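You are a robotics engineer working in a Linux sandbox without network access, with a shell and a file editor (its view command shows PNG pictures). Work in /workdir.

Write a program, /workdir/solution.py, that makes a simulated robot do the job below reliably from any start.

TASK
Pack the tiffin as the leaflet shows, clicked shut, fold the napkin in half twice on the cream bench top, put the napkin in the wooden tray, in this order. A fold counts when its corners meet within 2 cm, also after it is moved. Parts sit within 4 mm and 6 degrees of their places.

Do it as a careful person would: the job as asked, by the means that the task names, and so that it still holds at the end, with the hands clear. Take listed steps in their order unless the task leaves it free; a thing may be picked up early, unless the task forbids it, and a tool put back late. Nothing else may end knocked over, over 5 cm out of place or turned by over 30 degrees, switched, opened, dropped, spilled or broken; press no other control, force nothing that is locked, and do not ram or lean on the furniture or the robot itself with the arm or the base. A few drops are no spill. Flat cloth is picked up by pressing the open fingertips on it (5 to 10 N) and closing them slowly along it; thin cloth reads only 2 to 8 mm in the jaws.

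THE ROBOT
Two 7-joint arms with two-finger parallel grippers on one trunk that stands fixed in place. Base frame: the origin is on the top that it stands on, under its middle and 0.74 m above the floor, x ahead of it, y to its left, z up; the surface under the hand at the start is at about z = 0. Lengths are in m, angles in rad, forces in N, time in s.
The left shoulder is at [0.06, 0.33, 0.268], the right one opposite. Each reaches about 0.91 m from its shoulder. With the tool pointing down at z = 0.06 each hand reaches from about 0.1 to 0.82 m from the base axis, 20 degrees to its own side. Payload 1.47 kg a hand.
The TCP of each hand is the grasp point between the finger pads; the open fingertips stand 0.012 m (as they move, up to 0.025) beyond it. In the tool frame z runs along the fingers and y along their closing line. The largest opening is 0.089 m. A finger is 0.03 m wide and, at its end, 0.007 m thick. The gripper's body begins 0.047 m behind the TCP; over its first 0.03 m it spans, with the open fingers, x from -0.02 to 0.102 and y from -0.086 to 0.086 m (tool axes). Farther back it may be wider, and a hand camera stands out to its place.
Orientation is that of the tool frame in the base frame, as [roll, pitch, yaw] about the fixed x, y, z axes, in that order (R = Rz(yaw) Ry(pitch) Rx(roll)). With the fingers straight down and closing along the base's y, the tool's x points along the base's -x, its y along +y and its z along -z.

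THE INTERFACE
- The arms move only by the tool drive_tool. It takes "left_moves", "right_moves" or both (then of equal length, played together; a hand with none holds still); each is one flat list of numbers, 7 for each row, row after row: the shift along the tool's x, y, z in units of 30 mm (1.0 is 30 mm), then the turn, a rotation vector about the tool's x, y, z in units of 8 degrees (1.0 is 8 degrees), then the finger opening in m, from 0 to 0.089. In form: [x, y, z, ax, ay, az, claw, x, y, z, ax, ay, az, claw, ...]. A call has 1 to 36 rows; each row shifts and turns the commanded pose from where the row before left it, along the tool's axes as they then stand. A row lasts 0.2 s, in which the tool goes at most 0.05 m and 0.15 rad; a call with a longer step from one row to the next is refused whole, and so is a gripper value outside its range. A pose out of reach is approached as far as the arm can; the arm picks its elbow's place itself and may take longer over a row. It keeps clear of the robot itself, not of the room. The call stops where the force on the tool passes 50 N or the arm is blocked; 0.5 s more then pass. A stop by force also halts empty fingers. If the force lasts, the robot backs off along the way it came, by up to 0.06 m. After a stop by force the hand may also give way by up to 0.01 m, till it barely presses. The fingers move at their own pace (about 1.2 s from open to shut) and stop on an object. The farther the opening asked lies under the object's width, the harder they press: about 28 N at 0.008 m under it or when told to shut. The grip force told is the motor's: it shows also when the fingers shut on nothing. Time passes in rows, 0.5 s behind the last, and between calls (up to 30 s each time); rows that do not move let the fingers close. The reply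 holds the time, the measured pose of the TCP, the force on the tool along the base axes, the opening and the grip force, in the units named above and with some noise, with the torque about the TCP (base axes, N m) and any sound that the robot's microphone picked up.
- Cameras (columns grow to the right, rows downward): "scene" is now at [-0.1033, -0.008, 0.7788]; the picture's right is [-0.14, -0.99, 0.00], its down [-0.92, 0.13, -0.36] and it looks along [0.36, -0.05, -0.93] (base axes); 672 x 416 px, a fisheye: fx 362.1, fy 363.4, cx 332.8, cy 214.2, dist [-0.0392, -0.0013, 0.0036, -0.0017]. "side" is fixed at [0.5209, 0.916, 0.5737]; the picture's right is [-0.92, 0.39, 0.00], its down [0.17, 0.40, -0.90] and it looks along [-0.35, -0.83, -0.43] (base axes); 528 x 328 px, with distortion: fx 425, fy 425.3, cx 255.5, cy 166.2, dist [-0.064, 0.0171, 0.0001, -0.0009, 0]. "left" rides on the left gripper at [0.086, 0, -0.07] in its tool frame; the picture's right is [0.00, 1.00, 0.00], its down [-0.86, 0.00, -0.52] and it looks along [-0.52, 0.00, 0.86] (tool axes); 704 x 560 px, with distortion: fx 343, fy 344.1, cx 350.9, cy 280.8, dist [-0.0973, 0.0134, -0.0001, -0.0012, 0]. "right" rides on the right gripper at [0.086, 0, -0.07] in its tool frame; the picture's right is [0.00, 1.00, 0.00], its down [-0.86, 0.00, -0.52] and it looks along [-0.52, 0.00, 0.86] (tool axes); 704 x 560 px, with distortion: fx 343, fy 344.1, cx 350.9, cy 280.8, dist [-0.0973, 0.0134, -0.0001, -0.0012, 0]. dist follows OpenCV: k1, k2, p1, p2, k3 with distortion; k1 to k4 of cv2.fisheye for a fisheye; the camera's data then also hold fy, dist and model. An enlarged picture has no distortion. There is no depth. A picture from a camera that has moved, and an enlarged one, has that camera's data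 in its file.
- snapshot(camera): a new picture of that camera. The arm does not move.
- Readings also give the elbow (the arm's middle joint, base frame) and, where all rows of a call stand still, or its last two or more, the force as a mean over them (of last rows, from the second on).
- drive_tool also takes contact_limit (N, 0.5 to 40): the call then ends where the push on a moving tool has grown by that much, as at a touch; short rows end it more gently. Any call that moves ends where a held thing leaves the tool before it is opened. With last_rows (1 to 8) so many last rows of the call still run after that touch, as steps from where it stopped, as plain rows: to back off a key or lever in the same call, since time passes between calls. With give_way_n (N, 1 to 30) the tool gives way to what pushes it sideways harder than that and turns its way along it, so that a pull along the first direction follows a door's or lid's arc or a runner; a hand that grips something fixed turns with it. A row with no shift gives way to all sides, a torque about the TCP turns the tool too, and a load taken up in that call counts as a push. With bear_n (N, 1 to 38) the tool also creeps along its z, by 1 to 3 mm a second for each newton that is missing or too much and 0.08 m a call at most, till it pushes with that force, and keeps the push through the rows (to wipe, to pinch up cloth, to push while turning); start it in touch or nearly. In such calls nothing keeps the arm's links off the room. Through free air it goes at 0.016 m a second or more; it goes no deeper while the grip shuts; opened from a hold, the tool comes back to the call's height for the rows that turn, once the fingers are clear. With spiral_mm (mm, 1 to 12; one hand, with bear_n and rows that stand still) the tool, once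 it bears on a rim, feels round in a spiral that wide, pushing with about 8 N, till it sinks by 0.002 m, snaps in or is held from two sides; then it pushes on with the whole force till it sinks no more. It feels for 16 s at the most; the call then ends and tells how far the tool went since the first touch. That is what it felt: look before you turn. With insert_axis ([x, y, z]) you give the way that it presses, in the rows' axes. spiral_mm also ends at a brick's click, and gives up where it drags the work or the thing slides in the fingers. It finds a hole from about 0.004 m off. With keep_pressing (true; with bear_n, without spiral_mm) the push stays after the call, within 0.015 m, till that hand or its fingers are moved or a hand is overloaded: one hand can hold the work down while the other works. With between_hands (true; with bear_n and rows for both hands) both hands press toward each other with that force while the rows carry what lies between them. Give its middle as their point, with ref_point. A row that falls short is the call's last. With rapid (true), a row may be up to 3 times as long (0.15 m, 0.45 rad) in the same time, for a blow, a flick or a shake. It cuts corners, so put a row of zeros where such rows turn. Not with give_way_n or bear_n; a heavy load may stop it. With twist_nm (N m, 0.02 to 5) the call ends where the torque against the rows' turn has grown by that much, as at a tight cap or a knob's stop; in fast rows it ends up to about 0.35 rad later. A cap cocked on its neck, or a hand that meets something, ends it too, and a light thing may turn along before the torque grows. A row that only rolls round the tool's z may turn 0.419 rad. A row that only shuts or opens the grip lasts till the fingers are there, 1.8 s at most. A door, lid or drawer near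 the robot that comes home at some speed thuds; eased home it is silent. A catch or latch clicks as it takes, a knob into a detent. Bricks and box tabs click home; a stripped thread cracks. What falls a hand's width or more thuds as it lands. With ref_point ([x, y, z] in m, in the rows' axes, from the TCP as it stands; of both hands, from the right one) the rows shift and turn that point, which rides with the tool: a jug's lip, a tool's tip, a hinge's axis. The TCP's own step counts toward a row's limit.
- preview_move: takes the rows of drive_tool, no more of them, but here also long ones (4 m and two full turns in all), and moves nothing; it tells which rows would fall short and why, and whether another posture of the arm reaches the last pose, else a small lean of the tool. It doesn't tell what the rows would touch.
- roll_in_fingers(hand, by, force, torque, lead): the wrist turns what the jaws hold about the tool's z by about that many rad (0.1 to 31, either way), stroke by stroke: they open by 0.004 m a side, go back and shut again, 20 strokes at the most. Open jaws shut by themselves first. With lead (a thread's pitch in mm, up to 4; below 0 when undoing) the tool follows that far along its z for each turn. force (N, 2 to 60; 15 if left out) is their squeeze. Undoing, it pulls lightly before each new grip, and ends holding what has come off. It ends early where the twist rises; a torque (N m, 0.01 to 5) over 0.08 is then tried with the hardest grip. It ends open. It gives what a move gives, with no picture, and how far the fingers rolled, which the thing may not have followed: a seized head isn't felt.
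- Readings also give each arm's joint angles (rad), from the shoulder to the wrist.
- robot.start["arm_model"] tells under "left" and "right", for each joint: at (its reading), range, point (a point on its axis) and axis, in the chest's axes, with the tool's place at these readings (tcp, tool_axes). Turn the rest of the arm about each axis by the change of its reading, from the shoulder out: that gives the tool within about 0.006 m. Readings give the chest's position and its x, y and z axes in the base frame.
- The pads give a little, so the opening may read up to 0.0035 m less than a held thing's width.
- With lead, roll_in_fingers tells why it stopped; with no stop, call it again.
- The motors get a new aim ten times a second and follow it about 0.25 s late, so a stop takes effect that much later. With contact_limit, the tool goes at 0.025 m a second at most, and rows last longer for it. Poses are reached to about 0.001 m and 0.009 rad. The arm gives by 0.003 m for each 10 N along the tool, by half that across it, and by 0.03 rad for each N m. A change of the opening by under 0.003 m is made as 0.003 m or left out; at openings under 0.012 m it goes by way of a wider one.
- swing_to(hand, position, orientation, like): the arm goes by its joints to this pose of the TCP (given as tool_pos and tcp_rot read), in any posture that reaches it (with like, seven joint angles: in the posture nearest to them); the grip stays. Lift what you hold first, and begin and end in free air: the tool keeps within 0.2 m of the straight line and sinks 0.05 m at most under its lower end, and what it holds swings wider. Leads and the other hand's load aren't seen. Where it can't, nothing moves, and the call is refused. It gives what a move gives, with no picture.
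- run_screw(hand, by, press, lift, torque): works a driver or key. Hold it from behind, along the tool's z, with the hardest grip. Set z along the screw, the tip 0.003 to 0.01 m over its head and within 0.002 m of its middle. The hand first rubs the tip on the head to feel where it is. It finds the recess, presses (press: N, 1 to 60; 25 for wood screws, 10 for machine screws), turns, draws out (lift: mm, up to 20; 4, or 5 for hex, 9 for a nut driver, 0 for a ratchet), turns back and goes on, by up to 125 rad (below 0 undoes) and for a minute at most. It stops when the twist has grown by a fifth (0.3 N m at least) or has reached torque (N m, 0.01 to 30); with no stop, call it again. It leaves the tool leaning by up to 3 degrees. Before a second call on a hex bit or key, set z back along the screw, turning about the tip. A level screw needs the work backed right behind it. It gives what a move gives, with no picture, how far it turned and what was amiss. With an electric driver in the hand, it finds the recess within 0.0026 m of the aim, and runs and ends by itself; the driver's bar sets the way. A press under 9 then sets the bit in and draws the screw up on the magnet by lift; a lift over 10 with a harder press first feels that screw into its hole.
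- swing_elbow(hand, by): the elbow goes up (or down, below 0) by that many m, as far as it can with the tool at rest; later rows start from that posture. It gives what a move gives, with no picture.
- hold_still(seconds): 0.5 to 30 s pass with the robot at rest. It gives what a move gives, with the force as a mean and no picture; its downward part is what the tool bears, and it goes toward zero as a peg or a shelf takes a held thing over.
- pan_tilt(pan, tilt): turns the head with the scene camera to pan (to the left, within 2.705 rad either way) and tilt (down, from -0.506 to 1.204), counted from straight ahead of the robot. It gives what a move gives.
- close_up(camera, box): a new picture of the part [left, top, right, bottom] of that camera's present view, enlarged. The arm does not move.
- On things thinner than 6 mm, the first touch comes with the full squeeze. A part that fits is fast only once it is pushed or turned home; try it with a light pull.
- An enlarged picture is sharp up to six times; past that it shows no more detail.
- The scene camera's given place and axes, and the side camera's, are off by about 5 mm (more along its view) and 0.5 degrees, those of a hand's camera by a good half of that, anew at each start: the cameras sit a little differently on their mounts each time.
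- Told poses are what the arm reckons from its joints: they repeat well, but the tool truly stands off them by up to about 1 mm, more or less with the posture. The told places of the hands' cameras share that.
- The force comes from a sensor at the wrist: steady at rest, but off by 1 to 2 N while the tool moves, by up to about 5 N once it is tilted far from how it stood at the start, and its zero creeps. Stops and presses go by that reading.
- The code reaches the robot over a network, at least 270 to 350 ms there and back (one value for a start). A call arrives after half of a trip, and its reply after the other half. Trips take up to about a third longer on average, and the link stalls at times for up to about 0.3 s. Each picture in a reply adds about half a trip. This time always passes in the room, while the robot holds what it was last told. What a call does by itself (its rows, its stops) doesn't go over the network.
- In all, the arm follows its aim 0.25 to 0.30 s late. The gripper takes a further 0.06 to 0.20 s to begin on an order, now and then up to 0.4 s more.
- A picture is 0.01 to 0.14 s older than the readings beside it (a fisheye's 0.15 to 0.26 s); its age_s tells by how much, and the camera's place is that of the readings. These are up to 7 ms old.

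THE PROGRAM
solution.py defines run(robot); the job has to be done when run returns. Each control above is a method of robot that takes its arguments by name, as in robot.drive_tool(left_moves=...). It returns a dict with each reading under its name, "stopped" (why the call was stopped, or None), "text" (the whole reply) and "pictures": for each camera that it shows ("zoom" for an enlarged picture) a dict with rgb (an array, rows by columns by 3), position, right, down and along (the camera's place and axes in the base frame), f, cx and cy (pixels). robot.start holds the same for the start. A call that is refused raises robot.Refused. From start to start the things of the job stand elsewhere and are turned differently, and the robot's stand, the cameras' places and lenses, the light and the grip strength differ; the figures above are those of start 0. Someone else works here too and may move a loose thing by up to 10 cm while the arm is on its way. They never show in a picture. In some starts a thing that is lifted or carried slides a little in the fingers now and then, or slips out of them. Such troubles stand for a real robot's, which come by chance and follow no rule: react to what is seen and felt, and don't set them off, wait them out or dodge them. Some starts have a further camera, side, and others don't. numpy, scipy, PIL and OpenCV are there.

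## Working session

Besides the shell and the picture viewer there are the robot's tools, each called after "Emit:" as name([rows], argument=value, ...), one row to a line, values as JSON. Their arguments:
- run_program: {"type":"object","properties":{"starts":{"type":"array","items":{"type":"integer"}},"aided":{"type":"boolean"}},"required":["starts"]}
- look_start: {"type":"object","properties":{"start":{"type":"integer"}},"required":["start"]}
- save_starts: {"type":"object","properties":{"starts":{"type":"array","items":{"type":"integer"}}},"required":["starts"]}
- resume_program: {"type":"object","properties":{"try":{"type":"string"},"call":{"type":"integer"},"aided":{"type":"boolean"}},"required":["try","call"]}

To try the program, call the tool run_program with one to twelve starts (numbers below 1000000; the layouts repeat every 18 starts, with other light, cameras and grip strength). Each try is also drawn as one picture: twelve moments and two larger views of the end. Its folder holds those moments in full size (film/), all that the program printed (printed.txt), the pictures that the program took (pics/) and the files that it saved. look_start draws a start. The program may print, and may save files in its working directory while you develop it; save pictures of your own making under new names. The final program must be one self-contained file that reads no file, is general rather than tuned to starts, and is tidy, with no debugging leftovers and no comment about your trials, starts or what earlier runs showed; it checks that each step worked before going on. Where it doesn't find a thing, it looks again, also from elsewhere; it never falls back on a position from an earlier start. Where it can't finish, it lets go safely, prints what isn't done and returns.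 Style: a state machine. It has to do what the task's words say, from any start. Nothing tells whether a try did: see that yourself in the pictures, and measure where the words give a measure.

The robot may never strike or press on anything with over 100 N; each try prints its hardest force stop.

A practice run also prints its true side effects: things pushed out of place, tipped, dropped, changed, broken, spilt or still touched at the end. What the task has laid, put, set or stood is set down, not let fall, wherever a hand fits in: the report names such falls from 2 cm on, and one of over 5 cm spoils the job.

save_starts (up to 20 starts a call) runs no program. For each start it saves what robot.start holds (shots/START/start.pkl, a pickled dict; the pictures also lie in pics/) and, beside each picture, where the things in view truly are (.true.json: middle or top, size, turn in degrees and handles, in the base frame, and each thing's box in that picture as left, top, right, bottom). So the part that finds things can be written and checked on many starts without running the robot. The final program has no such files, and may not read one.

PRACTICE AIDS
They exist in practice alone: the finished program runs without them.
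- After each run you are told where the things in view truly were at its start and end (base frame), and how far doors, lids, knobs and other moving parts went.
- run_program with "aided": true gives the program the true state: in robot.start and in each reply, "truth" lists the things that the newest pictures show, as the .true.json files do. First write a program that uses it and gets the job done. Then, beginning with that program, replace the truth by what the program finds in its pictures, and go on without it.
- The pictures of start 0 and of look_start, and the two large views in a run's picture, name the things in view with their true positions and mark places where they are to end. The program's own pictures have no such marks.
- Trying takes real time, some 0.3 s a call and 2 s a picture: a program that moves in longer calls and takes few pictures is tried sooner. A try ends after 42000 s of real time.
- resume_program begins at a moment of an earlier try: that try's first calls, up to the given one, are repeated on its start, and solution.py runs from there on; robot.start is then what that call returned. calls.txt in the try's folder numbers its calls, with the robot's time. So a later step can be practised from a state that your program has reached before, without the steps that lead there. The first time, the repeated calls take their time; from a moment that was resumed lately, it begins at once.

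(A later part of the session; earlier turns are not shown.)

```bash
cd /workdir && cat src/60_napkin.py
```

```text
# ------------------------------------------------------ folding the napkin
# A hem's frame lies in its middle, with x across the cloth. A pin is the place of the inner
# fingertip, with x out toward the hem. Ways are rows of (across, height, roll) in a hem's frame.

CORNERS = upright((0, -SIDE / 2), 0), upright((0, SIDE / 2), -np.pi / 2)
SIDES = (-1, -1), (1, 1), (1, -1)
DEPTH, HALF, NIP = 0.035, 0.13, 0.028
END_DEPTH, END_INSET, END_NIP = 0.026, 0.062, 0.042
CREASE_DEPTH, CREASE_NIP = 0.032, 0.05
HANG = (-0.06, 0.3)
LAY = [(0.15, 0.17), (0.15, 0.125)]
BACK = (0.12, 0.1)
LAND = [(0.06, 0.07, -0.25), (0.027, 0.04, -0.45), (0.027, 0.025, -0.45), (DEPTH, 0.008, -0.45), (DEPTH, 0.005)]
STOW = [(0.19, 0.17), (0.185, 0.135), (0.045, 0.025), (CREASE_DEPTH, 0.012)]


def pin_on(hem, across, height=0.0, roll=0.0, aside=0.0):
    return hem @ upright(vector(across, aside, height), np.pi) @ turn(Y, roll)


def pin_at(corner, index):
    """Where to pinch a corner that is to become a hem's first or second."""
    return pin_on(raised(corner.pose, -corner.pose[2, 3]) @ inverse(CORNERS[index]), DEPTH, aside=(2 * index - 1) * HALF)


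def hem_between(first, second):
    return upright((first + second) * [0.5, 0.5, 0], heading(second - first) - np.pi / 2)


def jaws(pin, side, width=0.0, height=0.0, roll=0.0):
    """The tool pose with one fingertip over the pin's origin and the other one out along its x."""
    frame = raised(pin, height) @ turn(Y, roll) @ shift(vector(width / 2, 0))
    return by_tips(frame @ pointing(side * np.pi / 2), width)


def eased(arm, pin):
    """The pin leaning so that the wrist comes to a handier distance from the shoulder; level on the bench."""
    point = place_of(pin)
    outward = (point - arm.shoulder) * [1, 1, 0]
    lean = np.clip(3 * (norm(outward) - 0.45), 0, 0.5) * np.clip(point[..., 2] / 0.1 - 0.4, 0, 1)
    return shift(point) @ turn(np.cross(unit(outward), Z), lean) @ turn_of(pin)


class Folder:
    """Spreads the napkin, folds it and carries it."""

    def __init__(self, mover, eyes):
        self.mover, self.eyes, self.room = mover, eyes, mover.room
        self.sites = {}

    def press(self, holds, widths, force, roll=0.0):
        """Bears on the cloth at each hand's pin and side while the outer finger moves through the widths."""
        self.mover.drive({arm: [jaws(*hold, widths[0], 0.006, roll)] for arm, hold in holds.items()}, step=0.015)
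        widths = [widths[0]] * 7 + widths + [widths[-1]] * 2
        self.mover.rows({arm: [(jaws(*hold, width, 0.006, roll), width) for width in widths]
                         for arm, hold in holds.items()}, bear_n=force)

    def pinch(self, holds, width, roll=0.0):
        self.mover.drive({arm: [jaws(*hold, width, 0.03, roll)] for arm, hold in holds.items()}, step=0.02)
        self.press(holds, [*np.linspace(width, 0.012, int(width / 0.004)), 0], 7.5, roll)
        self.mover.rows({arm: [(jaws(*hold, 0, 0.008, roll), 0)] * 3 for arm, hold in holds.items()})
        self.note('w', [arm.width for arm in holds])
        if min(arm.width for arm in holds) < 0.001:
            raise Setback('the fingers closed on no cloth')

    def sharpen(self, camera, frame, kinds, reach):
        """The flat corner near this pose, from an enlarged picture."""
        middle = apply(frame, (0.015, 0.015, 0))
        gingham = Gingham(self.eyes.close_up(camera, middle, 0.07 + reach), middle, 0.08 + reach)
        return gingham.corner_near(frame, kinds, reach)

    def look_down(self, point, radius, distance, height=0.002):
        self.mover.rest(self.mover.left)
        view = self.eyes.look_at(self.mover.right, point, radius, distance)
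        return Gingham(view, point, radius, height)

    def inspect(self):
        """Looks down on the napkin. Gives its picture and its flat corners."""
        gingham = self.look_down(self.middle, 0.27, 0.42)
        self.middle = gingham.cloth().mean(0) * [1, 1, 0]
        return gingham, [corner for corner in gingham.corners()[:4] if corner.score > 0.65]

    def over_site(self, site, sides, points, half=HALF):
        """Both arms' ways along the points, so far to either side of the site's middle."""
        splay = np.maximum(HALF - half, 0) / 0.15
        return [[jaws(eased(arm, pin_on(site, *point, aside=end * half) @ turn(X, end * splay)), side)
                 for point in points] for arm, end, side in zip(self.mover.arms, (-1, 1), sides)]

    def over_pins(self, pins, sides, heights):
        return [[jaws(eased(arm, raised(pin, height)), side, NIP) for height in heights]
                for arm, pin, side in zip(self.mover.arms, pins, sides)]

    def best_site(self, sides):
        """Where the once folded sheet has most room, with the hands' cameras on these sides."""
        outline = np.vstack([rectangle(0.075 * X, half, SIDE / 2, 7)[:, :3] for half in (0.08, 0.025)])
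        run_up = vector(-0.05, np.linspace(-0.15, 0.15, 11))
        x, y, yaw = choices(np.arange(0.14, 0.48, 0.015), self.room.tray[1, 3] + np.arange(0.1, 0.6, 0.015),
                            np.arange(-160, -30, 10) * DEG)
        sites = upright(vector(x, y), yaw)
        sites = sites[self.room.free_top(apply(sites, 0.075 * X)) > 0.07]
        room = (np.minimum(self.room.free_top(apply(sites, outline)).min(1), 0.02)
                + 0.3 * np.minimum(self.room.free_top(apply(sites, run_up)).min(1), 0.03))
        sites, room = sites[np.argsort(-room)[:600]], np.sort(room)[::-1][:600]
        points = [HANG, *LAY, (0.16, 0.03), LAY[1], *LAND[1::2], (DEPTH - 0.015, 0)]
        gaps = self.mover.plan_both(self.over_site(sites, sides, points), NIP)[0]
        merits = np.where(gaps > 0, np.minimum(gaps, 0.02) + room + 0.02, -1)
        return sites[merits.argmax()], merits.max()

    def both(self, ways, **options):
        return self.mover.drive(dict(zip(self.mover.arms, ways)), **options)

    def round_trip(self, site, sides, pins):
        """Both arms' ways from the site to the pins, and back with the cloth."""
        ways = zip(self.over_site(site, sides, [HANG]), self.over_pins(pins, sides, (0.22, 0, 0.22)),
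                   self.over_site(site, sides, [HANG], np.minimum(apart(*pins) / 2, HALF)),
                   self.over_site(site, sides, [HANG, *LAY, (DEPTH, 0.005)]))
        return [sum(way, []) for way in ways]

    def reach_for(self, pins, merits, width, ignore):
        """Brings both hands over the best of these pairs of pins, by way of the site. Gives its number."""
        mover, plans = self.mover, []
        for sides in SIDES:
            site, merit = self.sites.get(sides) or self.sites.setdefault(sides, self.best_site(sides))
            gaps = mover.plan_both(self.over_pins(pins, sides, [0]), width + 0.006, ignore)[0]
            some = np.argsort(np.where(gaps > 0, -merits - np.minimum(gaps, 0.02), np.inf))[:300]
            gaps, postures = mover.plan_both(self.round_trip(site, sides, pins[:, some]), width, ignore)
            plans += [(merit + merits[i] + 3 * min(gap, 0.012), i, site, sides, posture)
                      for i, gap, posture in zip(some, gaps, postures) if gap > 0.002 and merit > 0]
        if not plans:
            raise Setback('the hands find no room to take the napkin')
        _, best, self.site, self.sides, postures = max(plans, key=lambda plan: plan[0])
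        ways = self.round_trip(self.site, self.sides, pins[:, best])
        mover.rest(mover.left)
        mover.rows({arm: [(arm.aim, width)] * 2 for arm in mover.arms})
        for i in (1, 0):
            mover.travel(mover.arms[i], ways[i][0], postures[i])
        self.note('site', mm(self.site[:2, 3]), round(yaw_of(self.site) / DEG), self.sides, mm(place_of(pins[:, best])[:, :2]))
        self.both(self.over_pins(pins[:, best], self.sides, [0.22, 0.14]))
        return best

    def move_along(self, points, site=None, **options):
        return self.both(self.over_site(self.site if site is None else site, self.sides, points, self.half), **options)

    def hang(self, pins, width):
        """Pinches the napkin, lifts it over the site and draws it taut. Tells whether both hands hold it."""
        self.pinch(dict(zip(self.mover.arms, zip(pins, self.sides))), width)
        self.both(self.over_pins(pins, self.sides, [0.22]), step=0.03)
        self.half = min(apart(*pins) / 2, HALF - 0.01)
        self.move_along([HANG], step=0.03)
        self.half = HALF + 0.015
        taut = self.move_along([HANG], step=0.001, contact_limit=2.5)
        span = norm(np.subtract(*(apply(arm.pose, finger_length(0) * Z) for arm in self.mover.arms)))
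        self.half = min(span / 2 - 0.002, HALF + 0.003)
        self.note('hang', taut, round(span / 2, 4))
        return taut

    def lay_out(self):
        """Lets the rest of the trailing napkin down behind its flat part."""
        self.move_along([(0.16, 0.03)], step=0.015)
        self.mover.rows({arm: [(arm.aim, 0.04)] * 3 for arm in self.mover.arms})
        self.move_along([*LAY[::-1], HANG])
        self.middle = apply(self.site, 0.075 * X)

    def spread(self, gingham, corners, ignore):
        """Hangs the napkin from two points at its edge, as near to corners as can be, and lays it out."""
        points = gingham.rim(0.02)
        points = points[self.room.free_top(points, ignore) > 0.02]
        first, second = choices(*[np.arange(len(points))] * 2)
        across = points[second] - points[first]
        merits = np.minimum(norm(across), 0.25)
        nears = [np.clip(1 - norm(points - place_of(corner.pose)) / 0.12, 0, 1) for corner in corners]
        for corner, near in zip(corners, nears):
            merits += (near[first] + near[second]) * (0.07 + 0.02 * np.cos(4 * (heading(across) - yaw_of(corner.pose))))
            merits += sum(0.08 * near[first] * also[second] for other, also in zip(corners, nears) if corner.precedes(other))
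        keep = np.flatnonzero((norm(across) > 0.13) & (norm(across) < 0.34) & (abs(wrap(heading(across) + 0.5)) < 2))
        keep = np.repeat(keep[np.argsort(-merits[keep])[:300]], 10)
        twists, leans = np.random.default_rng(0).uniform([[[-0.6]], [[-0.15]]], [[[0.6]], [[0.45]]], (2, 2, len(keep)))
        pins = (upright(points[[first[keep], second[keep]]], heading(across[keep]) + np.pi / 2 + twists)
                @ turn(X, leans * [[-1], [1]]) @ shift(-0.018 * X))
        merits = merits[keep] - 0.02 * (twists ** 2 + 3 * leans ** 2).sum(0)
        self.hang(pins[:, self.reach_for(pins, merits, 0.036, ignore)], 0.036)
        self.move_along([HANG, *LAY], step=0.015)
        self.lay_out()

    def first_fold(self, pairs):
        """Hangs the napkin from two corners, lays half of it on the bench and brings the rest back over that."""
        arms = self.mover.arms
        pins = np.array([[pin_at(corner, i) for i, corner in enumerate(pair)] for pair in pairs]).swapaxes(0, 1)
        held = pairs[self.reach_for(pins, np.array([0.1 * (a.score + b.score) for a, b in pairs]), NIP, ())]
        held = [self.sharpen(arm.name, corner.pose, [corner.hems], 0.02) for arm, corner in zip(arms, held)]
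        taut = self.hang([pin_at(corner, i) for i, corner in enumerate(held)], NIP)
        self.move_along([HANG, *LAY, BACK], step=0.015)
        kinds = [[kind for kind in HEMS if kind[i] != corner.hems[i] and kind[1 - i] == corner.hems[1 - i]]
                 for i, corner in enumerate(held)]
        under = [self.sharpen(arm.name, self.site @ place, kind, 0.04) for arm, place, kind in zip(arms, CORNERS, kinds)]
        self.sheet = hem_between(*(place_of(corner.pose) for corner in under))
        self.note('under', [round(float(k.score), 2) for k in under], mm(apart(*[k.pose for k in under])), mm(apply(inverse(self.site), place_of(self.sheet)))[:2])
        if not taut or min(corner.score for corner in under) < 0.55:
            self.lay_out()
            raise Setback('the napkin did not lie flat for its first fold')
        self.move_along(LAND, self.sheet, step=0.012)
        self.note('back')
        self.press({arm: (pin_on(self.sheet, DEPTH, aside=end * self.half), side)
                    for arm, end, side in zip(arms, (-1, 1), self.sides)}, [0, 0.012, 0.016, 0.02, 0.024, NIP], 5)
        self.move_along([(DEPTH + 0.014 - NIP, 0.08), HANG], self.sheet)
        self.middle = apply(self.sheet, 0.075 * X)
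        gingham = self.look_down(self.middle, 0.2, 0.32)
        self.tops = [gingham.face(low.pose, high.hems) for low, high in zip(under, held)]
        self.unders, overhangs = under, [gingham.overhang(top) for top in self.tops]
        self.note('done', [round(float(k.score), 2) for k in self.tops], mm(overhangs), mm([apply(inverse(self.sheet), place_of(k.pose))[:2] for k in self.tops]))

    def take(self, way, pins, sides, width, roll, merits, complaint, ignore=()):
        """Sweeps the edge at the best of the pins into the fingers, to go on that way. Gives the arm and the choice."""
        way = [jaws(pins, sides, width, 0.1), jaws(pins, sides, width), *way]
        arm, best, posture = self.mover.choose(way, width, merits, complaint, ignore)
        self.mover.grip(arm, width)
        self.mover.travel(arm, way[0][best], posture)
        self.pinch({arm: (pins[best], sides[best])}, width, roll)
        return arm, best

    def second_fold(self):
        """Pinches both layers at one end and lays them on the other end."""
        corners = np.array([place_of(top.pose) + place_of(low.pose) for top, low in zip(self.tops, self.unders)]) / 2
        ends, sides = choices((0, 1), (1, -1))
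        hems = upright(corners * [1, 1, 0], yaw_of(self.sheet)) @ upright(END_INSET * X, np.array([1, -1]) * np.pi / 2)
        pins, landings = pin_on(hems[ends], END_DEPTH), pin_on(hems[1 - ends], END_DEPTH)
        heights = np.sin(np.linspace(0, np.pi, 9)[1:])
        shares = (1 - np.cos(np.linspace(0, np.pi, 9)[1:])) / 2
        arc = [jaws(shift(share * (place_of(landings) - place_of(pins))) @ pins, sides, 0, 0.01 + 0.105 * height)
               for share, height in zip(shares, heights)]
        arm, best = self.take(arc + [jaws(landings, -sides, 0.06, 0.01)], pins, sides, END_NIP, 2 * DEG, 0,
                              'there is no room for the second fold')
        self.mover.go(arm, *[goals[best] for goals in arc], step=0.015)
        self.note('over', arm.name, ends[best], sides[best])
        self.mover.rows({arm: [(arm.aim, width) for width in (0.02, 0.04, 0.06, 0.075, 0.075, 0.075)]})
        self.mover.lift(arm, 0.1)
        end = ends[best]
        self.crease = hems[1 - end] @ upright(SIDE / 2 * X, np.pi)
        self.middle = apply(self.crease, 0.075 * X)
        gingham = self.look_down(self.middle, 0.14, 0.28, 0.004)
        self.top = gingham.face(self.tops[1 - end].pose, self.unders[end].hems[::-1])
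        self.note('done2', round(float(self.top.score), 2), mm(gingham.overhang(self.top)), mm(apply(inverse(self.sheet), place_of(self.top.pose))[:2]))
        x, y, _ = local(self.crease, gingham.cloth())
        self.crease = self.crease @ shift((np.quantile(x[abs(y) < 0.03], 0.005), 0))
        self.note('crease', mm(np.quantile(x[abs(y) < 0.03], 0.005)))

    def stow(self):
        """Takes the folded napkin by its thick crease and trails it into the tray."""
        yaws, sides = choices(np.arange(4) * np.pi / 2, (1, -1))
        places = self.room.tray @ turn(Z, yaws) @ shift((-0.064, 0, TRAY_FLOOR))
        creases = np.broadcast_to(self.crease, places.shape)
        way = [jaws(pin_on(creases, *point), sides) for point in ((0.05, 0.07), (0.09, 0.18))]
        way += [jaws(pin_on(places, *point), sides) for point in STOW]
        arm, best = self.take(way + [jaws(pin_on(places, CREASE_DEPTH), sides, 0.04, 0.012)], pin_on(creases, CREASE_DEPTH),
                              sides, CREASE_NIP, 2.5 * DEG, -0.004 * abs(wrap(yaw_of(places) - yaw_of(creases))),
                              'there is no way to the tray')
        self.mover.go(arm, *[goals[best] for goals in way[:3]], step=0.025)
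        self.note('hung', arm.name)
        self.mover.go(arm, *[goals[best] for goals in way[3:]], step=0.012)
        pin = pin_on(places[best], *STOW[-1])
        self.mover.rows({arm: [(jaws(pin, sides[best], width), width) for width in (0.012, 0.025, 0.04, 0.04, 0.04)]})
        self.mover.lift(arm, 0.1)
        self.middle = apply(places[best], 0.075 * X)
        gingham = self.look_down(self.middle, 0.14, 0.28, TRAY_FLOOR + 0.004)
        top = gingham.face(places[best] @ inverse(self.crease) @ self.top.pose, self.top.hems)
        self.note('done3', round(float(top.score), 2), mm(gingham.overhang(top)))
```

```bash
cd /workdir && cat src/20_see.py src/35_eyes.py
```

```text
# ------------------------------------------------------------------ seeing

class View:
    """A picture, its camera, and the parts of the robot that may be in the way."""

    def __init__(self, picture, carrier, mount, cover, load):
        self.picture, self.rgb = picture, np.asarray(picture['rgb'], np.uint8)
        axes = np.array([picture[key] for key in ('right', 'down', 'along')]).T
        self.carrier, self.told = carrier, inverse(carrier) @ pose(picture['position'], axes)
        self.remount(mount)
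        self.cover, self.load = cover[norm(cover[:, :3] - self.eye) > cover[:, 3] + 0.012], load
        self.tones = cv2.GaussianBlur(np.log(self.rgb.astype(np.float32) + 20), (0, 0), 0.9)
        self.grain = 0.003 + 3 * np.median(norm(self.tones[1:, :] - self.tones[:-1, :]))
        self.edges = edge_field(self.tones, self.grain)

    def remount(self, mount):
        """Shifts and turns the camera on its carrier."""
        self.camera = self.carrier @ nudged(self.told, mount)
        self.eye = place_of(self.camera)

    def project(self, points):
        lens, local = self.picture, (points - self.eye) @ self.camera[:3, :3]
        x, y, depth = local[..., 0], local[..., 1], np.maximum(local[..., 2], 1e-3)
        if lens.get('model') == 'fisheye':
            away = np.hypot(x, y) + 1e-12
            angle = np.arctan2(away, depth)
            gain = angle * np.polyval([*lens['dist'][::-1], 1], angle ** 2) / away
            x, y = x * gain, y * gain
        else:
            k1, k2, p1, p2, k3 = lens.get('dist', np.zeros(5))
            x, y = np.clip(x / depth, -9, 9), np.clip(y / depth, -9, 9)
            square = x * x + y * y
            gain = np.polyval([k3, k2, k1, 1], np.minimum(square, 3))
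            x, y = (x * gain + 2 * p1 * x * y + p2 * (square + 2 * x * x),
                    y * gain + 2 * p2 * x * y + p1 * (square + 2 * y * y))
        return np.stack([lens['cx'] + lens['f'] * x, lens['cy'] + lens.get('fy', lens['f']) * y], -1)

    def scale(self, point):
        """Pixels for a metre at this point."""
        return self.picture['f'] / max((point - self.eye) @ self.camera[:3, 2], 0.03)

    def inside(self, pixels):
        return ((pixels > 3) & (pixels < np.array(self.rgb.shape[1::-1]) - 4)).all(-1)

    def sees(self, points, held=False):
        balls = self.cover if held else np.vstack([self.cover, self.load])
        rays, centres = points - self.eye, balls[:, :3] - self.eye
        lengths = norm(rays)[:, None]
        along = rays @ centres.T / lengths
        nearest = np.clip(along, 0, lengths)
        aside = norm(centres) ** 2 - 2 * nearest * along + nearest ** 2
        return (aside > (balls[:, 3] + 0.002) ** 2).all(1) & self.inside(self.project(points))

    def colours(self, points):
        return sample(self.rgb, self.project(points)).astype(float)

    def flattened(self, grid):
        """The picture redrawn on a grid of points, and where it really shows them."""
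        coarse = grid[::4, ::4]
        seen = self.sees(coarse.reshape(-1, 3)).reshape(coarse.shape[:2]).astype(np.uint8)
        seen = cv2.resize(cv2.erode(seen, None), grid.shape[1::-1], interpolation=cv2.INTER_NEAREST)
        return self.colours(grid).astype(np.float32), seen > 0


def nudged(frame, change):
    return shift(place_of(frame) + change[:3]) @ spin(change[3:]) @ turn_of(frame)


def sample(image, pixels):
    flat = np.asarray(pixels, np.float32).reshape(-1, 2)
    padded = np.resize(flat, (len(flat) // 1024 + 1, 1024, 2))
    values = cv2.remap(image, padded, None, cv2.INTER_LINEAR, borderMode=cv2.BORDER_REPLICATE)
    return values.reshape(-1, *image.shape[2:])[:len(flat)].reshape(*pixels.shape[:-1], *image.shape[2:])


def edge_field(tones, grain):
    """Cosine and sine of twice each pixel's edge direction, fading where the edge is within the grain."""
    dx, dy = (cv2.Sobel(tones, cv2.CV_32F, *order) / 8 for order in ((1, 0), (0, 1)))
    xx, yy, xy = (dx * dx).sum(2), (dy * dy).sum(2), (dx * dy).sum(2)
    return np.dstack([xx - yy, 2 * xy]) / (xx + yy + np.float32(grain) ** 2)[..., None]


def level_grid(low, high, height, pitch):
    x, y = np.meshgrid(np.arange(low[0], high[0], pitch), np.arange(low[1], high[1], pitch))
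    return np.dstack([x, y, np.full_like(x, height)])


def peaks(scores, count, spacing):
    """Row and column of the highest local maxima."""
    scores = scores.astype(np.float32)
    rows, columns = np.nonzero(scores == cv2.dilate(scores, np.ones((2 * spacing + 1,) * 2, np.uint8)))
    return [(rows[i], columns[i]) for i in np.argsort(-scores[rows, columns])[:count]]


def find_circles(view, low, high, height, radii, count):
    """Likely middles of level, concentric circles."""
    pitch = 0.00125
    grid = level_grid(low, high, height, pitch)
    image, seen = view.flattened(grid)
    field = edge_field(cv2.GaussianBlur(np.log(image + 20), (0, 0), 1.0), view.grain) * seen[..., None]
    reach = int(max(radii) / pitch) + 3
    y, x = np.mgrid[-reach:reach + 1, -reach:reach + 1] * pitch
    band = sum(np.exp(-0.5 * ((np.hypot(x, y) - radius) / pitch) ** 2) for radius in radii)
    twice = 2 * np.arctan2(y, x)
    scores = sum(cv2.filter2D(field[..., i], -1, band * wave(twice) / band.sum(), borderType=cv2.BORDER_CONSTANT)
                 for i, wave in enumerate((np.cos, np.sin)))
    return [grid[peak] for peak in peaks(scores, count, 6)]


def find_pattern(values, grid, pattern, reach, yaws, count=1):
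    """Poses on the grid at which the values look most like pattern(x, y), with their scores."""
    pitch = grid[0, 1, 0] - grid[0, 0, 0]
    y, x = np.mgrid[-int(reach / pitch):int(reach / pitch) + 1, -int(reach / pitch):int(reach / pitch) + 1] * pitch
    scores = []
    for yaw in yaws:
        kernel = pattern(x * np.cos(yaw) + y * np.sin(yaw), y * np.cos(yaw) - x * np.sin(yaw)).astype(np.float32)
        kernel /= np.where(kernel > 0, kernel[kernel > 0].sum(), 1e-9 - kernel[kernel < 0].sum())
        scores.append(cv2.filter2D(values.astype(np.float32), -1, kernel, borderType=cv2.BORDER_CONSTANT))
    best, which = np.max(scores, 0), np.argmax(scores, 0)
    return [(best[peak], upright(grid[peak], yaws[which[peak]])) for peak in peaks(best, count, 5)]


# Outlines are rows of a point, the line's direction there and a weight. A shape
# is a function that gives the outline as seen from an eye, in the thing's own frame.

def lines(points, directions, weights=1.0):
    points = np.asarray(points, float)
    return np.c_[points, unit(np.broadcast_to(directions, points.shape)), np.broadcast_to(weights, len(points))]


def circle(radius, centre, weight=1.0):
    count = int(np.clip(radius / 0.0007, 10, 64))
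    outward = towards(np.arange(count) * 2 * np.pi / count)
    return lines(centre + radius * outward, np.cross(Z, outward), weight)


def polygon(corners, count, weight=1.0):
    corners, shares = np.array(corners, float), (np.arange(count)[:, None] + 0.5) / count
    return np.vstack([lines(a + shares * (b - a), b - a, weight) for a, b in zip(corners, np.roll(corners, -1, 0))])


def rectangle(centre, half_x, half_y, count, weight=1.0):
    return polygon(centre + np.array([[1, 1, 0], [-1, 1, 0], [-1, -1, 0], [1, -1, 0]]) * [half_x, half_y, 0],
                   count, weight)


def rod(eye, path, radius):
    along = unit(np.gradient(path, axis=0))
    aside = unit(np.cross(along, eye - path))
    return np.vstack([lines(path + side * radius * aside, along) for side in (1, -1)])


def block(eye, centre, half):
    """The outer contour of a box."""
    faces, found = eye - centre, []
    for a, one, two in product(range(3), (1, -1), (1, -1)):
        b, c = (a + 1) % 3, (a + 2) % 3
        count = max(3, int(half[a] / 0.003))
        points = np.zeros((count, 3))
        points[:, a], points[:, b], points[:, c] = (np.arange(count) + 0.5) / count * 2 - 1, one, two
        if (one * faces[b] > half[b]) != (two * faces[c] > half[c]):
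            found.append(lines(centre + points * half, np.eye(3)[a]))
    return np.vstack(found)


def can(eye, radius, foot, height, near_top=1.0):
    """An upright cylinder: its top edge, the near half of its bottom edge, and its flanks."""
    top, bottom = circle(radius, foot + height * Z), circle(radius, foot, 0.6)
    near = ((top[:, :2] - foot[:2]) * (eye[:2] - top[:, :2])).sum(1) > 0
    top[near, 6] = near_top
    away = norm(eye[:2] - foot[:2])
    spread = np.arccos(min(1.0, radius / (away + 1e-9)))
    heights = np.arange(0.004, height - 0.002, 0.005)[:, None] * Z
    flanks = [lines(foot + radius * towards(heading(eye - foot) + side * spread) + heights, Z,
                    np.clip(away / radius - 1.3, 0, 1)) for side in (1, -1)]
    return np.vstack([top, bottom[near], *flanks])


def unscreened(eye, outline, radius, foot, height):
    """The outline without what an upright cylinder hides."""
    start, ray = outline[:, :3] - foot, eye - outline[:, :3]
    limit = (height - start[:, 2]) / np.where(ray[:, 2] > 1e-6, ray[:, 2], 1e-6)
    share = np.clip(-(start[:, :2] * ray[:, :2]).sum(1) / (norm(ray[:, :2]) ** 2 + 1e-12), 0, np.maximum(limit, 0))
    return outline[(limit < 0) | (norm(start[:, :2] + share[:, None] * ray[:, :2]) > radius)]


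@dataclass
class Sighting:
    """A shape at a pose; spread tells how far each of its shifts and turns may be off."""
    shape: object
    pose: np.ndarray
    spread: tuple = (0.005, 0.005, 0.0005, 0.002, 0.002, 0.05)
    held: bool = False

    def outline(self, view):
        """Points in the base frame, the picture's directions across the lines there, and weights."""
        own = self.shape(apply(inverse(self.pose), view.eye))
        points, along = apply(self.pose, own[:, :3]), own[:, 3:6] @ self.pose[:3, :3].T
        keep = view.sees(points, self.held) & (own[:, 6] > 0)
        points, along = points[keep], along[keep]
        across = unit(view.project(points + 1e-4 * along) - view.project(points))[:, ::-1] * [1, -1]
        return points, across, own[keep, 6], own[:, 6].sum()

    def scores(self, views, shifts, slack=0.0):
        """How well the outline lies on edges of the pictures, up to 1, for each shift."""
        total, count = np.zeros(len(shifts)), 1e-9
        for view in views:
            points, across, weights, whole = self.outline(view)
            if len(points):
                blur = slack * view.scale(points.mean(0))
                edges = cv2.GaussianBlur(view.edges, (0, 0), blur) if blur > 0.5 else view.edges
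                twice = np.c_[across[:, 0] ** 2 - across[:, 1] ** 2, 2 * across[:, 0] * across[:, 1]]
                total += (sample(edges, view.project(points + shifts[:, None])) * twice).sum(2) @ weights
                count += weights.sum()
        return total / max(count, 0.3 * whole)

    def score(self, views):
        return self.scores(views, np.zeros((1, 3)))[0]

    def scan(self, views, reach, step=0.0012):
        """Shifts the sighting level, to where its outline fits best."""
        shifts = level_grid((-reach, -reach), (reach + 1e-6, reach + 1e-6), 0, step).reshape(-1, 3)
        scores = self.scores(views, shifts, step / 2)
        self.pose = shift(shifts[scores.argmax()]) @ self.pose
        return scores.max()


def edges_near(view, pixels, across, reach):
    """For each pixel, how far across its line the likeliest edge lies, and how distinct that is."""
    step = max(0.5, reach / 10)
    offsets = np.arange(-reach - 2 * step, reach + 2.01 * step, step)
    profile = np.mean([sample(view.tones, (pixels + aside * across[:, ::-1] * [1, -1])[:, None]
                              + offsets[:, None] * across[:, None]) for aside in (-2, 0, 2)], axis=0)
    slope = norm(profile[:, 2:] - profile[:, :-2]) / (2 * step)
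    before, at, after = slope[:, :-2], slope[:, 1:-1], slope[:, 2:]
    merit = np.minimum(at, 6 * view.grain) * np.exp(-(offsets[2:-2] / reach) ** 2) * (at >= before) * (at > after)
    best = np.arange(len(pixels)), merit.argmax(1)
    fine = 0.5 * (before[best] - after[best]) / (before[best] - 2 * at[best] + after[best] - 1e-9)
    return (offsets[2:-2][best[1]] + step * np.clip(fine, -1, 1),
            np.clip(at[best] / view.grain - 0.4, 0, 1) * (merit[best] > 0))


def fit(views, sightings, reach=0.003, mount=None):
    """Moves the sightings onto the edges of the pictures. Given a mount, that is fitted too and returned."""
    spreads = np.concatenate([sighting.spread for sighting in sightings] + [[0.003] * 3 + [0.005] * 3])
    moved = np.zeros(len(spreads))
    for share in (1, 1, 0.6, 0.6, 0.35, 0.35, 0.2, 0.2, 0.2):
        normal, right = np.diag(spreads ** -2.0), -moved / spreads ** 2
        for view, (i, sighting) in product(views, enumerate(sightings)):
            points, across, weights, _ = sighting.outline(view)
            if len(points) < 4:
                continue
            pixels, scale = view.project(points), view.scale(points.mean(0))
            window = max(2.0, share * reach * scale)
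            misses, clarity = edges_near(view, pixels, across, window)
            weights = weights * clarity / (1 + (2.5 * misses / window) ** 2) / (0.5 + 0.0005 * scale) ** 2
            pull = np.array([((view.project(points + 1e-5 * axis) - pixels) * across).sum(1) / 1e-5
                             for axis in (X, Y, Z)]).T
            jacobian = np.zeros((len(points), len(spreads)))
            jacobian[:, 6 * i:6 * i + 6] = np.c_[pull, np.cross(points - sighting.pose[:3, 3], pull)]
            if mount is not None:
                axes = view.carrier[:3, :3]
                jacobian[:, -6:] = -np.c_[pull @ axes, np.cross(points - view.eye, pull) @ axes]
            normal += jacobian.T * weights @ jacobian
            right += jacobian.T @ (weights * misses)
        step = np.linalg.solve(normal, right)
        moved += step
        for sighting, change in zip(sightings, step.reshape(-1, 6)):
            sighting.pose = nudged(sighting.pose, change)
        if mount is not None:
            mount = mount + step[-6:]
            for view in views:
                view.remount(mount)
    return mount


LEAFLET_HALF, LEAFLET_TOP, LEAFLET_LEAN = 0.21, 0.266, 36 * DEG
TRAY_HALF, TRAY_WALL, TRAY_TOP, TRAY_FLOOR = 0.113, 0.008, 0.022, 0.005
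BOARD_HALF, BOARD_TOP = np.array([0.17, 0.125]), 0.009

def bench_colour(view):
    """The colour of the brighter, nearly colourless half of the picture."""
    colours = view.rgb[::4, ::4].reshape(-1, 3).astype(float)
    colours = colours[colours.min(1) > 0.6 * colours.max(1)]
    return np.median(colours[colours.sum(1) >= np.median(colours.sum(1))], axis=0)


class Eyes:
    """Takes pictures, and knows how each camera sits on its mount and tints what it sees."""

    def __init__(self, mover):
        self.mover = mover
        self.mounts = {name: np.zeros(6) for name in ('left', 'right', 'scene')}
        self.whites = {}
        self.plain = {name: self.view(name, mover.robot.start['pictures'][name]) for name in ('left', 'right')}

    def carrier(self, camera):
        return {'left': self.mover.left.pose, 'right': self.mover.right.pose, 'scene': np.eye(4)}[camera]

    def view(self, camera, picture):
        arms = self.mover.left, self.mover.right
        cover = [MAST[:3]] + [arm.body()[:-len(arm.load) or None] for arm in arms]
        load = np.vstack([moved_balls(arm.pose, arm.load) for arm in arms])
        view = View(picture, self.carrier(camera), self.mounts[camera], np.vstack(cover), load)
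        view.white = self.whites.setdefault(camera, bench_colour(view))
        return view

    def look(self, camera):
        self.plain[camera] = self.view(camera, self.mover.call('snapshot', camera=camera)['pictures'][camera])
        return self.plain[camera]

    def close_up(self, camera, point, radius):
        """An enlarged picture of the ball around this point."""
        plain = self.plain[camera]
        point = apply(plain.carrier @ inverse(self.carrier(camera)), point)
        size = np.array(plain.rgb.shape[1::-1])
        half = np.clip(radius * plain.scale(point), 45, size.min() / 2 - 1)
        middle = np.clip(plain.project(point), half, size - half)
        box = [int(value) for value in (*(middle - half), *(middle + half))]
        return self.view(camera, self.mover.call('close_up', camera=camera, box=box)['pictures']['zoom'])

    def look_at(self, arm, point, radius, distance=0.3, lean=10 * DEG, yaw=None):
        """Brings the hand's camera over the point and takes an enlarged picture."""
        yaw = yaw_of(arm.pose) if yaw is None else yaw
        farther, aside = choices((0, 0.06), np.arange(-180, 180, 20) * DEG)
        goals = viewing(point, yaw + aside, distance + farther, lean)
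        gaps, postures = self.mover.plan(arm, [goals], arm.opening)
        best = best_of(gaps, np.minimum(gaps, 0.02) - 0.01 * abs(aside) - 0.2 * farther, 'the camera cannot get there')
        self.mover.travel(arm, goals[best], postures[best])
        return self.close_up(arm.name, point, radius)
```

```bash
cd /workdir && cat src/45_gingham.py dev/x_common.py dev/e_fold.py dev/x_resume.py dev/lastpics.sh dev/mont.py dev/big.py
```

```text
# ------------------------------------------------------- seeing the napkin

SIDE = 0.30
PERIOD, STRIPE = 0.0311, 0.0105
FIRST_STRIPE = {'red': 0.0, 'white': 0.0202}
HEMS = list(product(FIRST_STRIPE, repeat=2))


def disc(size):
    return cv2.getStructuringElement(cv2.MORPH_ELLIPSE, (size, size))


def stripes_in(image, white):
    """1 on narrow bands that are redder than what lies around them, else 0, whatever the shade."""
    red, green, blue = np.moveaxis(np.log(cv2.GaussianBlur(image, (0, 0), 0.7) / white + 0.08), -1, 0)
    redness = np.maximum(red - green - np.maximum(green - blue, 0), -0.05).astype(np.float32)
    ground = cv2.morphologyEx(cv2.GaussianBlur(redness, (0, 0), 1.5), cv2.MORPH_OPEN, disc(19))
    return np.clip((redness - cv2.blur(np.minimum(ground, 0.06), (9, 9)) - 0.045) / 0.06, 0, 1)


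def on_stripe(distance, hem):
    return abs((distance - FIRST_STRIPE[hem] + PERIOD / 2) % PERIOD - PERIOD / 2) < STRIPE / 2


def corner_pattern(x, y, hems, size=0.062, margin=0.034, outside=0.25):
    """The napkin's corner, lying in the quarter of positive x and y: stripes 1, white and bench below 0."""
    near = (x < size) & (y < size) & (x > -margin) & (y > -margin)
    cloth = np.where(on_stripe(x, hems[0]) | on_stripe(y, hems[1]), 1.0, -1.0)
    return near * np.where((x > 0) & (y > 0), cloth, -outside)


@dataclass
class Corner:
    """A corner of the napkin: its hems run along the pose's x and y; hems tells the colour of each."""
    pose: np.ndarray
    hems: tuple
    score: float

    def precedes(self, other):
        """Whether the other one can be the next corner along this one's y."""
        return self.hems[0] == other.hems[1] and self.hems[1] != other.hems[0]


class Gingham:
    """The napkin's stripes as seen from above."""

    def __init__(self, view, centre, reach, height=0.002):
        self.grid = level_grid(centre - reach, centre + reach, height, 0.0015)
        image, seen = view.flattened(self.grid)
        self.values, self.seen = (stripes_in(image, view.white) * seen).astype(np.float32), seen.astype(np.float32)

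    def at(self, points, image=None):
        image = self.values if image is None else image
        return sample(image, (points[..., :2] - self.grid[0, 0, :2]) / 0.0015)

    def mask(self):
        stripes = cv2.morphologyEx((self.values > 0.5).astype(np.uint8), cv2.MORPH_OPEN, np.ones((2, 2)))
        filled = cv2.morphologyEx(stripes, cv2.MORPH_CLOSE, disc(21))
        _, labels, stats, _ = cv2.connectedComponentsWithStats(filled)
        return labels == 1 + stats[1:, cv2.CC_STAT_AREA].argmax() if len(stats) > 1 else filled > 0

    def cloth(self):
        """The points that the napkin covers."""
        return self.grid[self.mask()]

    def rim(self, depth):
        """Points all round the napkin, so far inside its outline."""
        inner = cv2.distanceTransform(self.mask().astype(np.uint8), cv2.DIST_L2, 5) * 0.0015 > depth
        pixels = np.vstack(cv2.findContours(inner.astype(np.uint8), cv2.RETR_EXTERNAL, cv2.CHAIN_APPROX_NONE)[0])
        return self.grid[pixels[::6, 0, 1], pixels[::6, 0, 0]] * [1, 1, 0]

    def slide(self, frame, own, weights, reach, swing):
        """The pose near this one at which the weighted points gather the most, and that sum."""
        shifts = level_grid((-reach, -reach), (reach * 1.01, reach * 1.01), 0, reach / 3).reshape(-1, 1, 3)
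        frames = frame @ turn(Z, np.linspace(-swing, swing, 7))
        scores = self.at(apply(frames, own)[:, None] + shifts) @ weights
        turned, shifted = np.unravel_index(scores.argmax(), scores.shape)
        return shift(shifts[shifted, 0]) @ frames[turned], scores.max()

    def settle(self, frame, hems):
        """The corner that fits best near this pose. Its score is 1 for a flat corner on a bare top."""
        own = level_grid((-0.034, -0.034), (0.062, 0.062), 0, 0.0013).reshape(-1, 3)
        weights, seen = corner_pattern(own[:, 0], own[:, 1], hems), self.at(apply(frame, own), self.seen) > 0.5
        parts = [seen & part for part in (weights == 1, weights == -1, (own[:, :2] < -0.003).any(1))]
        weights = sum(factor * part / max(part.sum(), 600) for factor, part in zip((1, -1, -2), parts))
        frame, score = self.slide(frame, own, weights, 0.003, 4 * DEG)
        return Corner(frame, hems, score)

    def face(self, frame, hems):
        """The top layer's corner near this pose, by its stripes alone. Its score is that of its least flat patch."""
        own = level_grid((0.001, 0.001), (2 * PERIOD, 2 * PERIOD), 0, 0.0013).reshape(-1, 3)
        signs = corner_pattern(own[:, 0], own[:, 1], hems, size=1)
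        for reach, swing in ((0.014, 12 * DEG), (0.004, 3 * DEG)):
            frame = self.slide(frame, own, signs - signs.mean(), reach, swing)[0]
        values, patches = self.at(apply(frame, own)), (own[:, :2] // PERIOD) @ [1, 2]
        return Corner(frame, hems, min(values[(patches == i) & (signs > 0)].mean()
                                       - values[(patches == i) & (signs < 0)].mean() for i in range(4)))

    def overhang(self, corner):
        """How far the lower layers stand out beyond the two hems of this corner."""
        x, y, _ = local(corner.pose, self.cloth())
        return np.array([-np.quantile(np.r_[one[abs(other - 0.02) < 0.03], 0.05], 0.005)
                         for one, other in ((x, y), (y, x))])

    def search(self, kinds, yaws):
        found = [self.settle(frame, hems) for hems in kinds
                 for _, frame in find_pattern(self.values, self.grid, lambda x, y: corner_pattern(x, y, hems), 0.088,
                                              yaws, count=5)]
        return sorted(found, key=lambda corner: -corner.score)

    def corner_near(self, frame, kinds, reach):
        found = self.search(kinds, yaw_of(frame) + np.arange(-24, 25, 6) * DEG)
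        return next((corner for corner in found if apart(corner.pose, frame) < 1.4 * reach), Corner(frame, kinds[0], 0))

    def corners(self):
        """The corners that lie flat and free, the clearest first."""
        kept = []
        for corner in self.search(HEMS, np.arange(0, 360, 6) * DEG):
            if all(apart(corner.pose, other.pose) > 0.05 for other in kept):
                kept.append(corner)
        return kept

import os
np.set_printoptions(precision=3, suppress=True, linewidth=200)
class Spy:
    def __init__(self, m, robot):
        self.t = {t['name']: t for t in robot.start.get('truth', [])}; self.m = m; call = m.call
        def spy(control, **kw):
            r = call(control, **kw)
            for t in r.get('truth', []): self.t[t['name']] = t
            if 'time_s' in r: self.time = r['time_s']
            self.text = r['text']
            return r
        m.call = spy
    def corners(self, cam='scene'):
        self.m.call('snapshot', camera=cam); return np.array(self.t['napkin']['own_corners'])
def spread(c): return norm(c[:, None] - c).max()
def mm(x): return np.round(np.array(x) * 1000).astype(int).tolist()
START = int(os.getcwd().split('start')[-1]) if 'start' in os.getcwd() else 0
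def room_from_truth(room, t, packed=True):
    k = t['tiffin carrier']; C = upright([*k['centre'][:2], 0], k['yaw']*DEG) @ shift([-0.011, 0.022, 0])
    f = lambda x, y: tuple(apply(C, [x, y, 0])[:2])
    room.tubes['carrier'] = [(*f(0, 0), -1, 0.058, 0.008), (*f(0, -0.0785), -1, 0.023, 0.012), (*f(0.0744, 0), -1, 0.013, 0.037), (*f(0.0507, 0), -1, 0.007, 0.155), (*f(-0.0507, 0), -1, 0.007, 0.155)]
    room.tubes['tiffin'] = [(*f(0, 0), -1, 0.06, 0.185), (*f(0, -0.0785), -1, 0.023, 0.045), (*f(0.0744, 0), -1, 0.015, 0.125)]
    k = t['napkin tray']; room.tray = upright([*k['top'][:2], 0], k['yaw']*DEG)
    k = t.get('yellow chopping board', {'centre': [0.3, 0.525], 'yaw': -90}); room.board = upright([*k['centre'][:2], 0], (k['yaw']+90)*DEG)
    k = t['leaflet']; room.leaflet = upright([*k['centre'][:2], 0], (k['yaw']+90)*DEG) @ shift([-0.0965, 0, 0])
    room.right = t['cream bench top']['top'][1] - 0.6; room.front = t['cream bench top']['top'][0] + 0.38
    return C
def why(m, arm, goals, width, ignore=(), partner=NOBODY):
    goals = in_pieces([goals], 0.1, 0.6)[0]; out = []
    for swing in (0, 1, -1):
        joints = arm.seeds(goals[0][None], swing)
        for n, g in enumerate(goals):
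            joints, ok = arm.solve(g[None], joints)
            if not ok[0]: out.append(f'ik@{n}/{len(goals)} {np.round(joints[0], 1)}'); break
            column, upper, fore, _, hand = arm.balls(joints[0], width); links = np.vstack([upper, fore])
            terms = dict(hand=m.room.gap(hand, ignore), links=m.room.gap(links) - 0.01, self=ball_gap(hand, np.vstack([column, upper, MAST])) - 0.012, mast=ball_gap(links, MAST) - 0.015, fore=ball_gap(fore, column) + 0.01, partner=ball_gap(np.vstack([links, hand]), partner) - 0.016)
            k = min(terms, key=terms.get)
            if terms[k] < 0: out.append(f'{k}{mm(terms[k])}@{n}/{len(goals)}'); break
        else: return 'ok'
    return ','.join(out)
def setup(robot):
    m = Mover(robot); s = Spy(m, robot); e = Eyes(m); f = Folder(m, e)
    room_from_truth(m.room, s.t)
    def note(*a):
        c = s.corners() if a[0] in ('back', 'over', 'done', 'done2', 'hung', 'done3') else None
        if c is not None:
            c = apply(inverse(f.sheet), c)
            if a[0] in ('hung', 'done3'): c = c - c.mean(0)
        print(*a, *([] if c is None else [str(mm(c)).replace(' ', '')]), *([mm(spread(c))] if a[0] in ('done2', 'done3') else []), end='\n' if a[0] in ('done', 'done2', 'done3') else '; ')
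        return c
    f.note = note
    return m, s, e, f
import traceback
def run(robot):
  m, s, e, f = setup(robot)
  f.middle = np.array(s.t['napkin']['centre']) * [1, 1, 0]
  for n in range(4):
    try:
        g, cs = f.inspect(); K = np.array(s.t['napkin']['own_corners'])
        print(round(s.time), [(round(float(k.score), 2), int(norm(K - place_of(k.pose)).argmin()), mm(norm(K - place_of(k.pose)).min())) for k in cs], end=' ')
        pairs = [(a, b) for a, b in product(cs, repeat=2) if a.precedes(b) and abs(apart(a.pose, b.pose) - 0.29) < 0.025]
        if n and pairs:
            f.first_fold(pairs); f.second_fold(); f.stow(); return
        f.spread(g, cs, () if n else ['tiffin']); print()
    except Exception as x:
        print('EXC', [l.split('line ')[1] for l in traceback.format_exc().splitlines() if 'solution.py' in l][1:4], str(x)[:150])
        if not isinstance(x, Setback) or hasattr(f, 'tops') or min(a.opening for a in m.arms) < 0.01: return
        if max(a.pose[2, 3] for a in m.arms) < 0.2: return
import pickle, traceback
RUN = int(os.getcwd().split('/')[-1][:3])
def resumed(robot):
    s0 = pickle.load(open(f'/workdir/shots/{START % 18}/start.pkl', 'rb'))
    st = dict(s0); st.update({k: v for k, v in robot.start.items() if k not in ('pictures', 'truth')})
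    sys_t = {}
    import glob, json
    for f in glob.glob(f'/workdir/shots/{START % 18}/pics/*.true.json'):
        for t in json.load(open(f))['things']: sys_t[t['name']] = t
    st['truth'] = list(sys_t.values()); robot.start = st
    m, s, e, f = setup(robot)
    for arm in m.arms: arm.opening = 0.0 if arm.width < 0.01 else arm.opening
    return m, s, e, f
def release(m, holds, widths, height, force=None, roll=0.0):
    m.drive({arm: [jaws(*hold, 0, height, roll)] for arm, hold in holds.items()}, step=0.01)
    opt = dict(bear_n=force) if force else {}
    m.rows({arm: [(jaws(*hold, w, height, roll), w) for w in widths] for arm, hold in holds.items()}, **opt)
    m.drive({arm: [jaws(*hold, arm.opening, 0.08, roll)] for arm, hold in holds.items()}, step=0.02)
def ramp(w): return [0, 0, 0] + list(np.arange(0.012, w, 0.006)) + [w, w, w]
#!/bin/bash
# lastpics.sh cols size n(last per run) runs...
cd /workdir; c=$1; z=$2; n=$3; shift 3
python3 dev/mont.py v/a.png $c $z $(for r in "$@"; do ls runs/${r}*/pics/*{zoom,right}.png 2>/dev/null | sort | tail -$n; done)
python3 -c "
import cv2,numpy as np
i=cv2.imread('v/a.png'); cv2.imwrite('v/a.png',(255*(i/255.)**0.7).astype(np.uint8))"
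import sys,cv2,numpy as np,glob
# usage: mont.py out cols size [rot] files...
out=sys.argv[1]; cols=int(sys.argv[2]); size=int(sys.argv[3]); fs=sys.argv[4:]
rot=False
if fs[0]=='rot': rot=True; fs=fs[1:]
ims=[]
for f in fs:
    i=cv2.imread(f)
    if rot: i=i[::-1,::-1].copy()
    k=size/max(i.shape[:2]); i=cv2.resize(i,None,fx=k,fy=k,interpolation=cv2.INTER_AREA if k<1 else cv2.INTER_CUBIC)
    cv2.putText(i,f.split('/')[-1][:-4],(3,14),0,0.5,(0,255,0),1)
    ims.append(i)
H=max(i.shape[0] for i in ims); W=max(i.shape[1] for i in ims)
ims=[cv2.copyMakeBorder(i,0,H-i.shape[0],0,W-i.shape[1],0) for i in ims]
while len(ims)%cols: ims.append(np.zeros_like(ims[0]))
cv2.imwrite(out,np.vstack([np.hstack(ims[r:r+cols]) for r in range(0,len(ims),cols)]))
# montage of the wide hand-camera zooms of a run, redrawn from above: big.py run starts...
import sys; sys.path.insert(0,'/workdir/dev')
from tools import *
run=sys.argv[1]; cols=int(sys.argv[2]); rows=[]
for s in sys.argv[3:]:
    t=truth(int(s)%18); by=t['cream bench top']['top'][1]; bx=t['cream bench top']['top'][0]-0.332; ims=[]
    for f in sorted(glob.glob(f'/workdir/runs/{run}_start{s}/pics/*zoom.png')):
        c=load(f)
        if c['rgb'].shape[0]/c['f']*c['position'][2]>0.33:
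            im=top(c,0.04+bx,0.56+bx,by-0.38,by+0.1,res=0.002); cv2.putText(im,s+':'+f.split('/')[-1][:3],(3,14),0,0.5,(0,255,0),1); ims.append(im)
    rows+=ims
grid(rows,cols)
```

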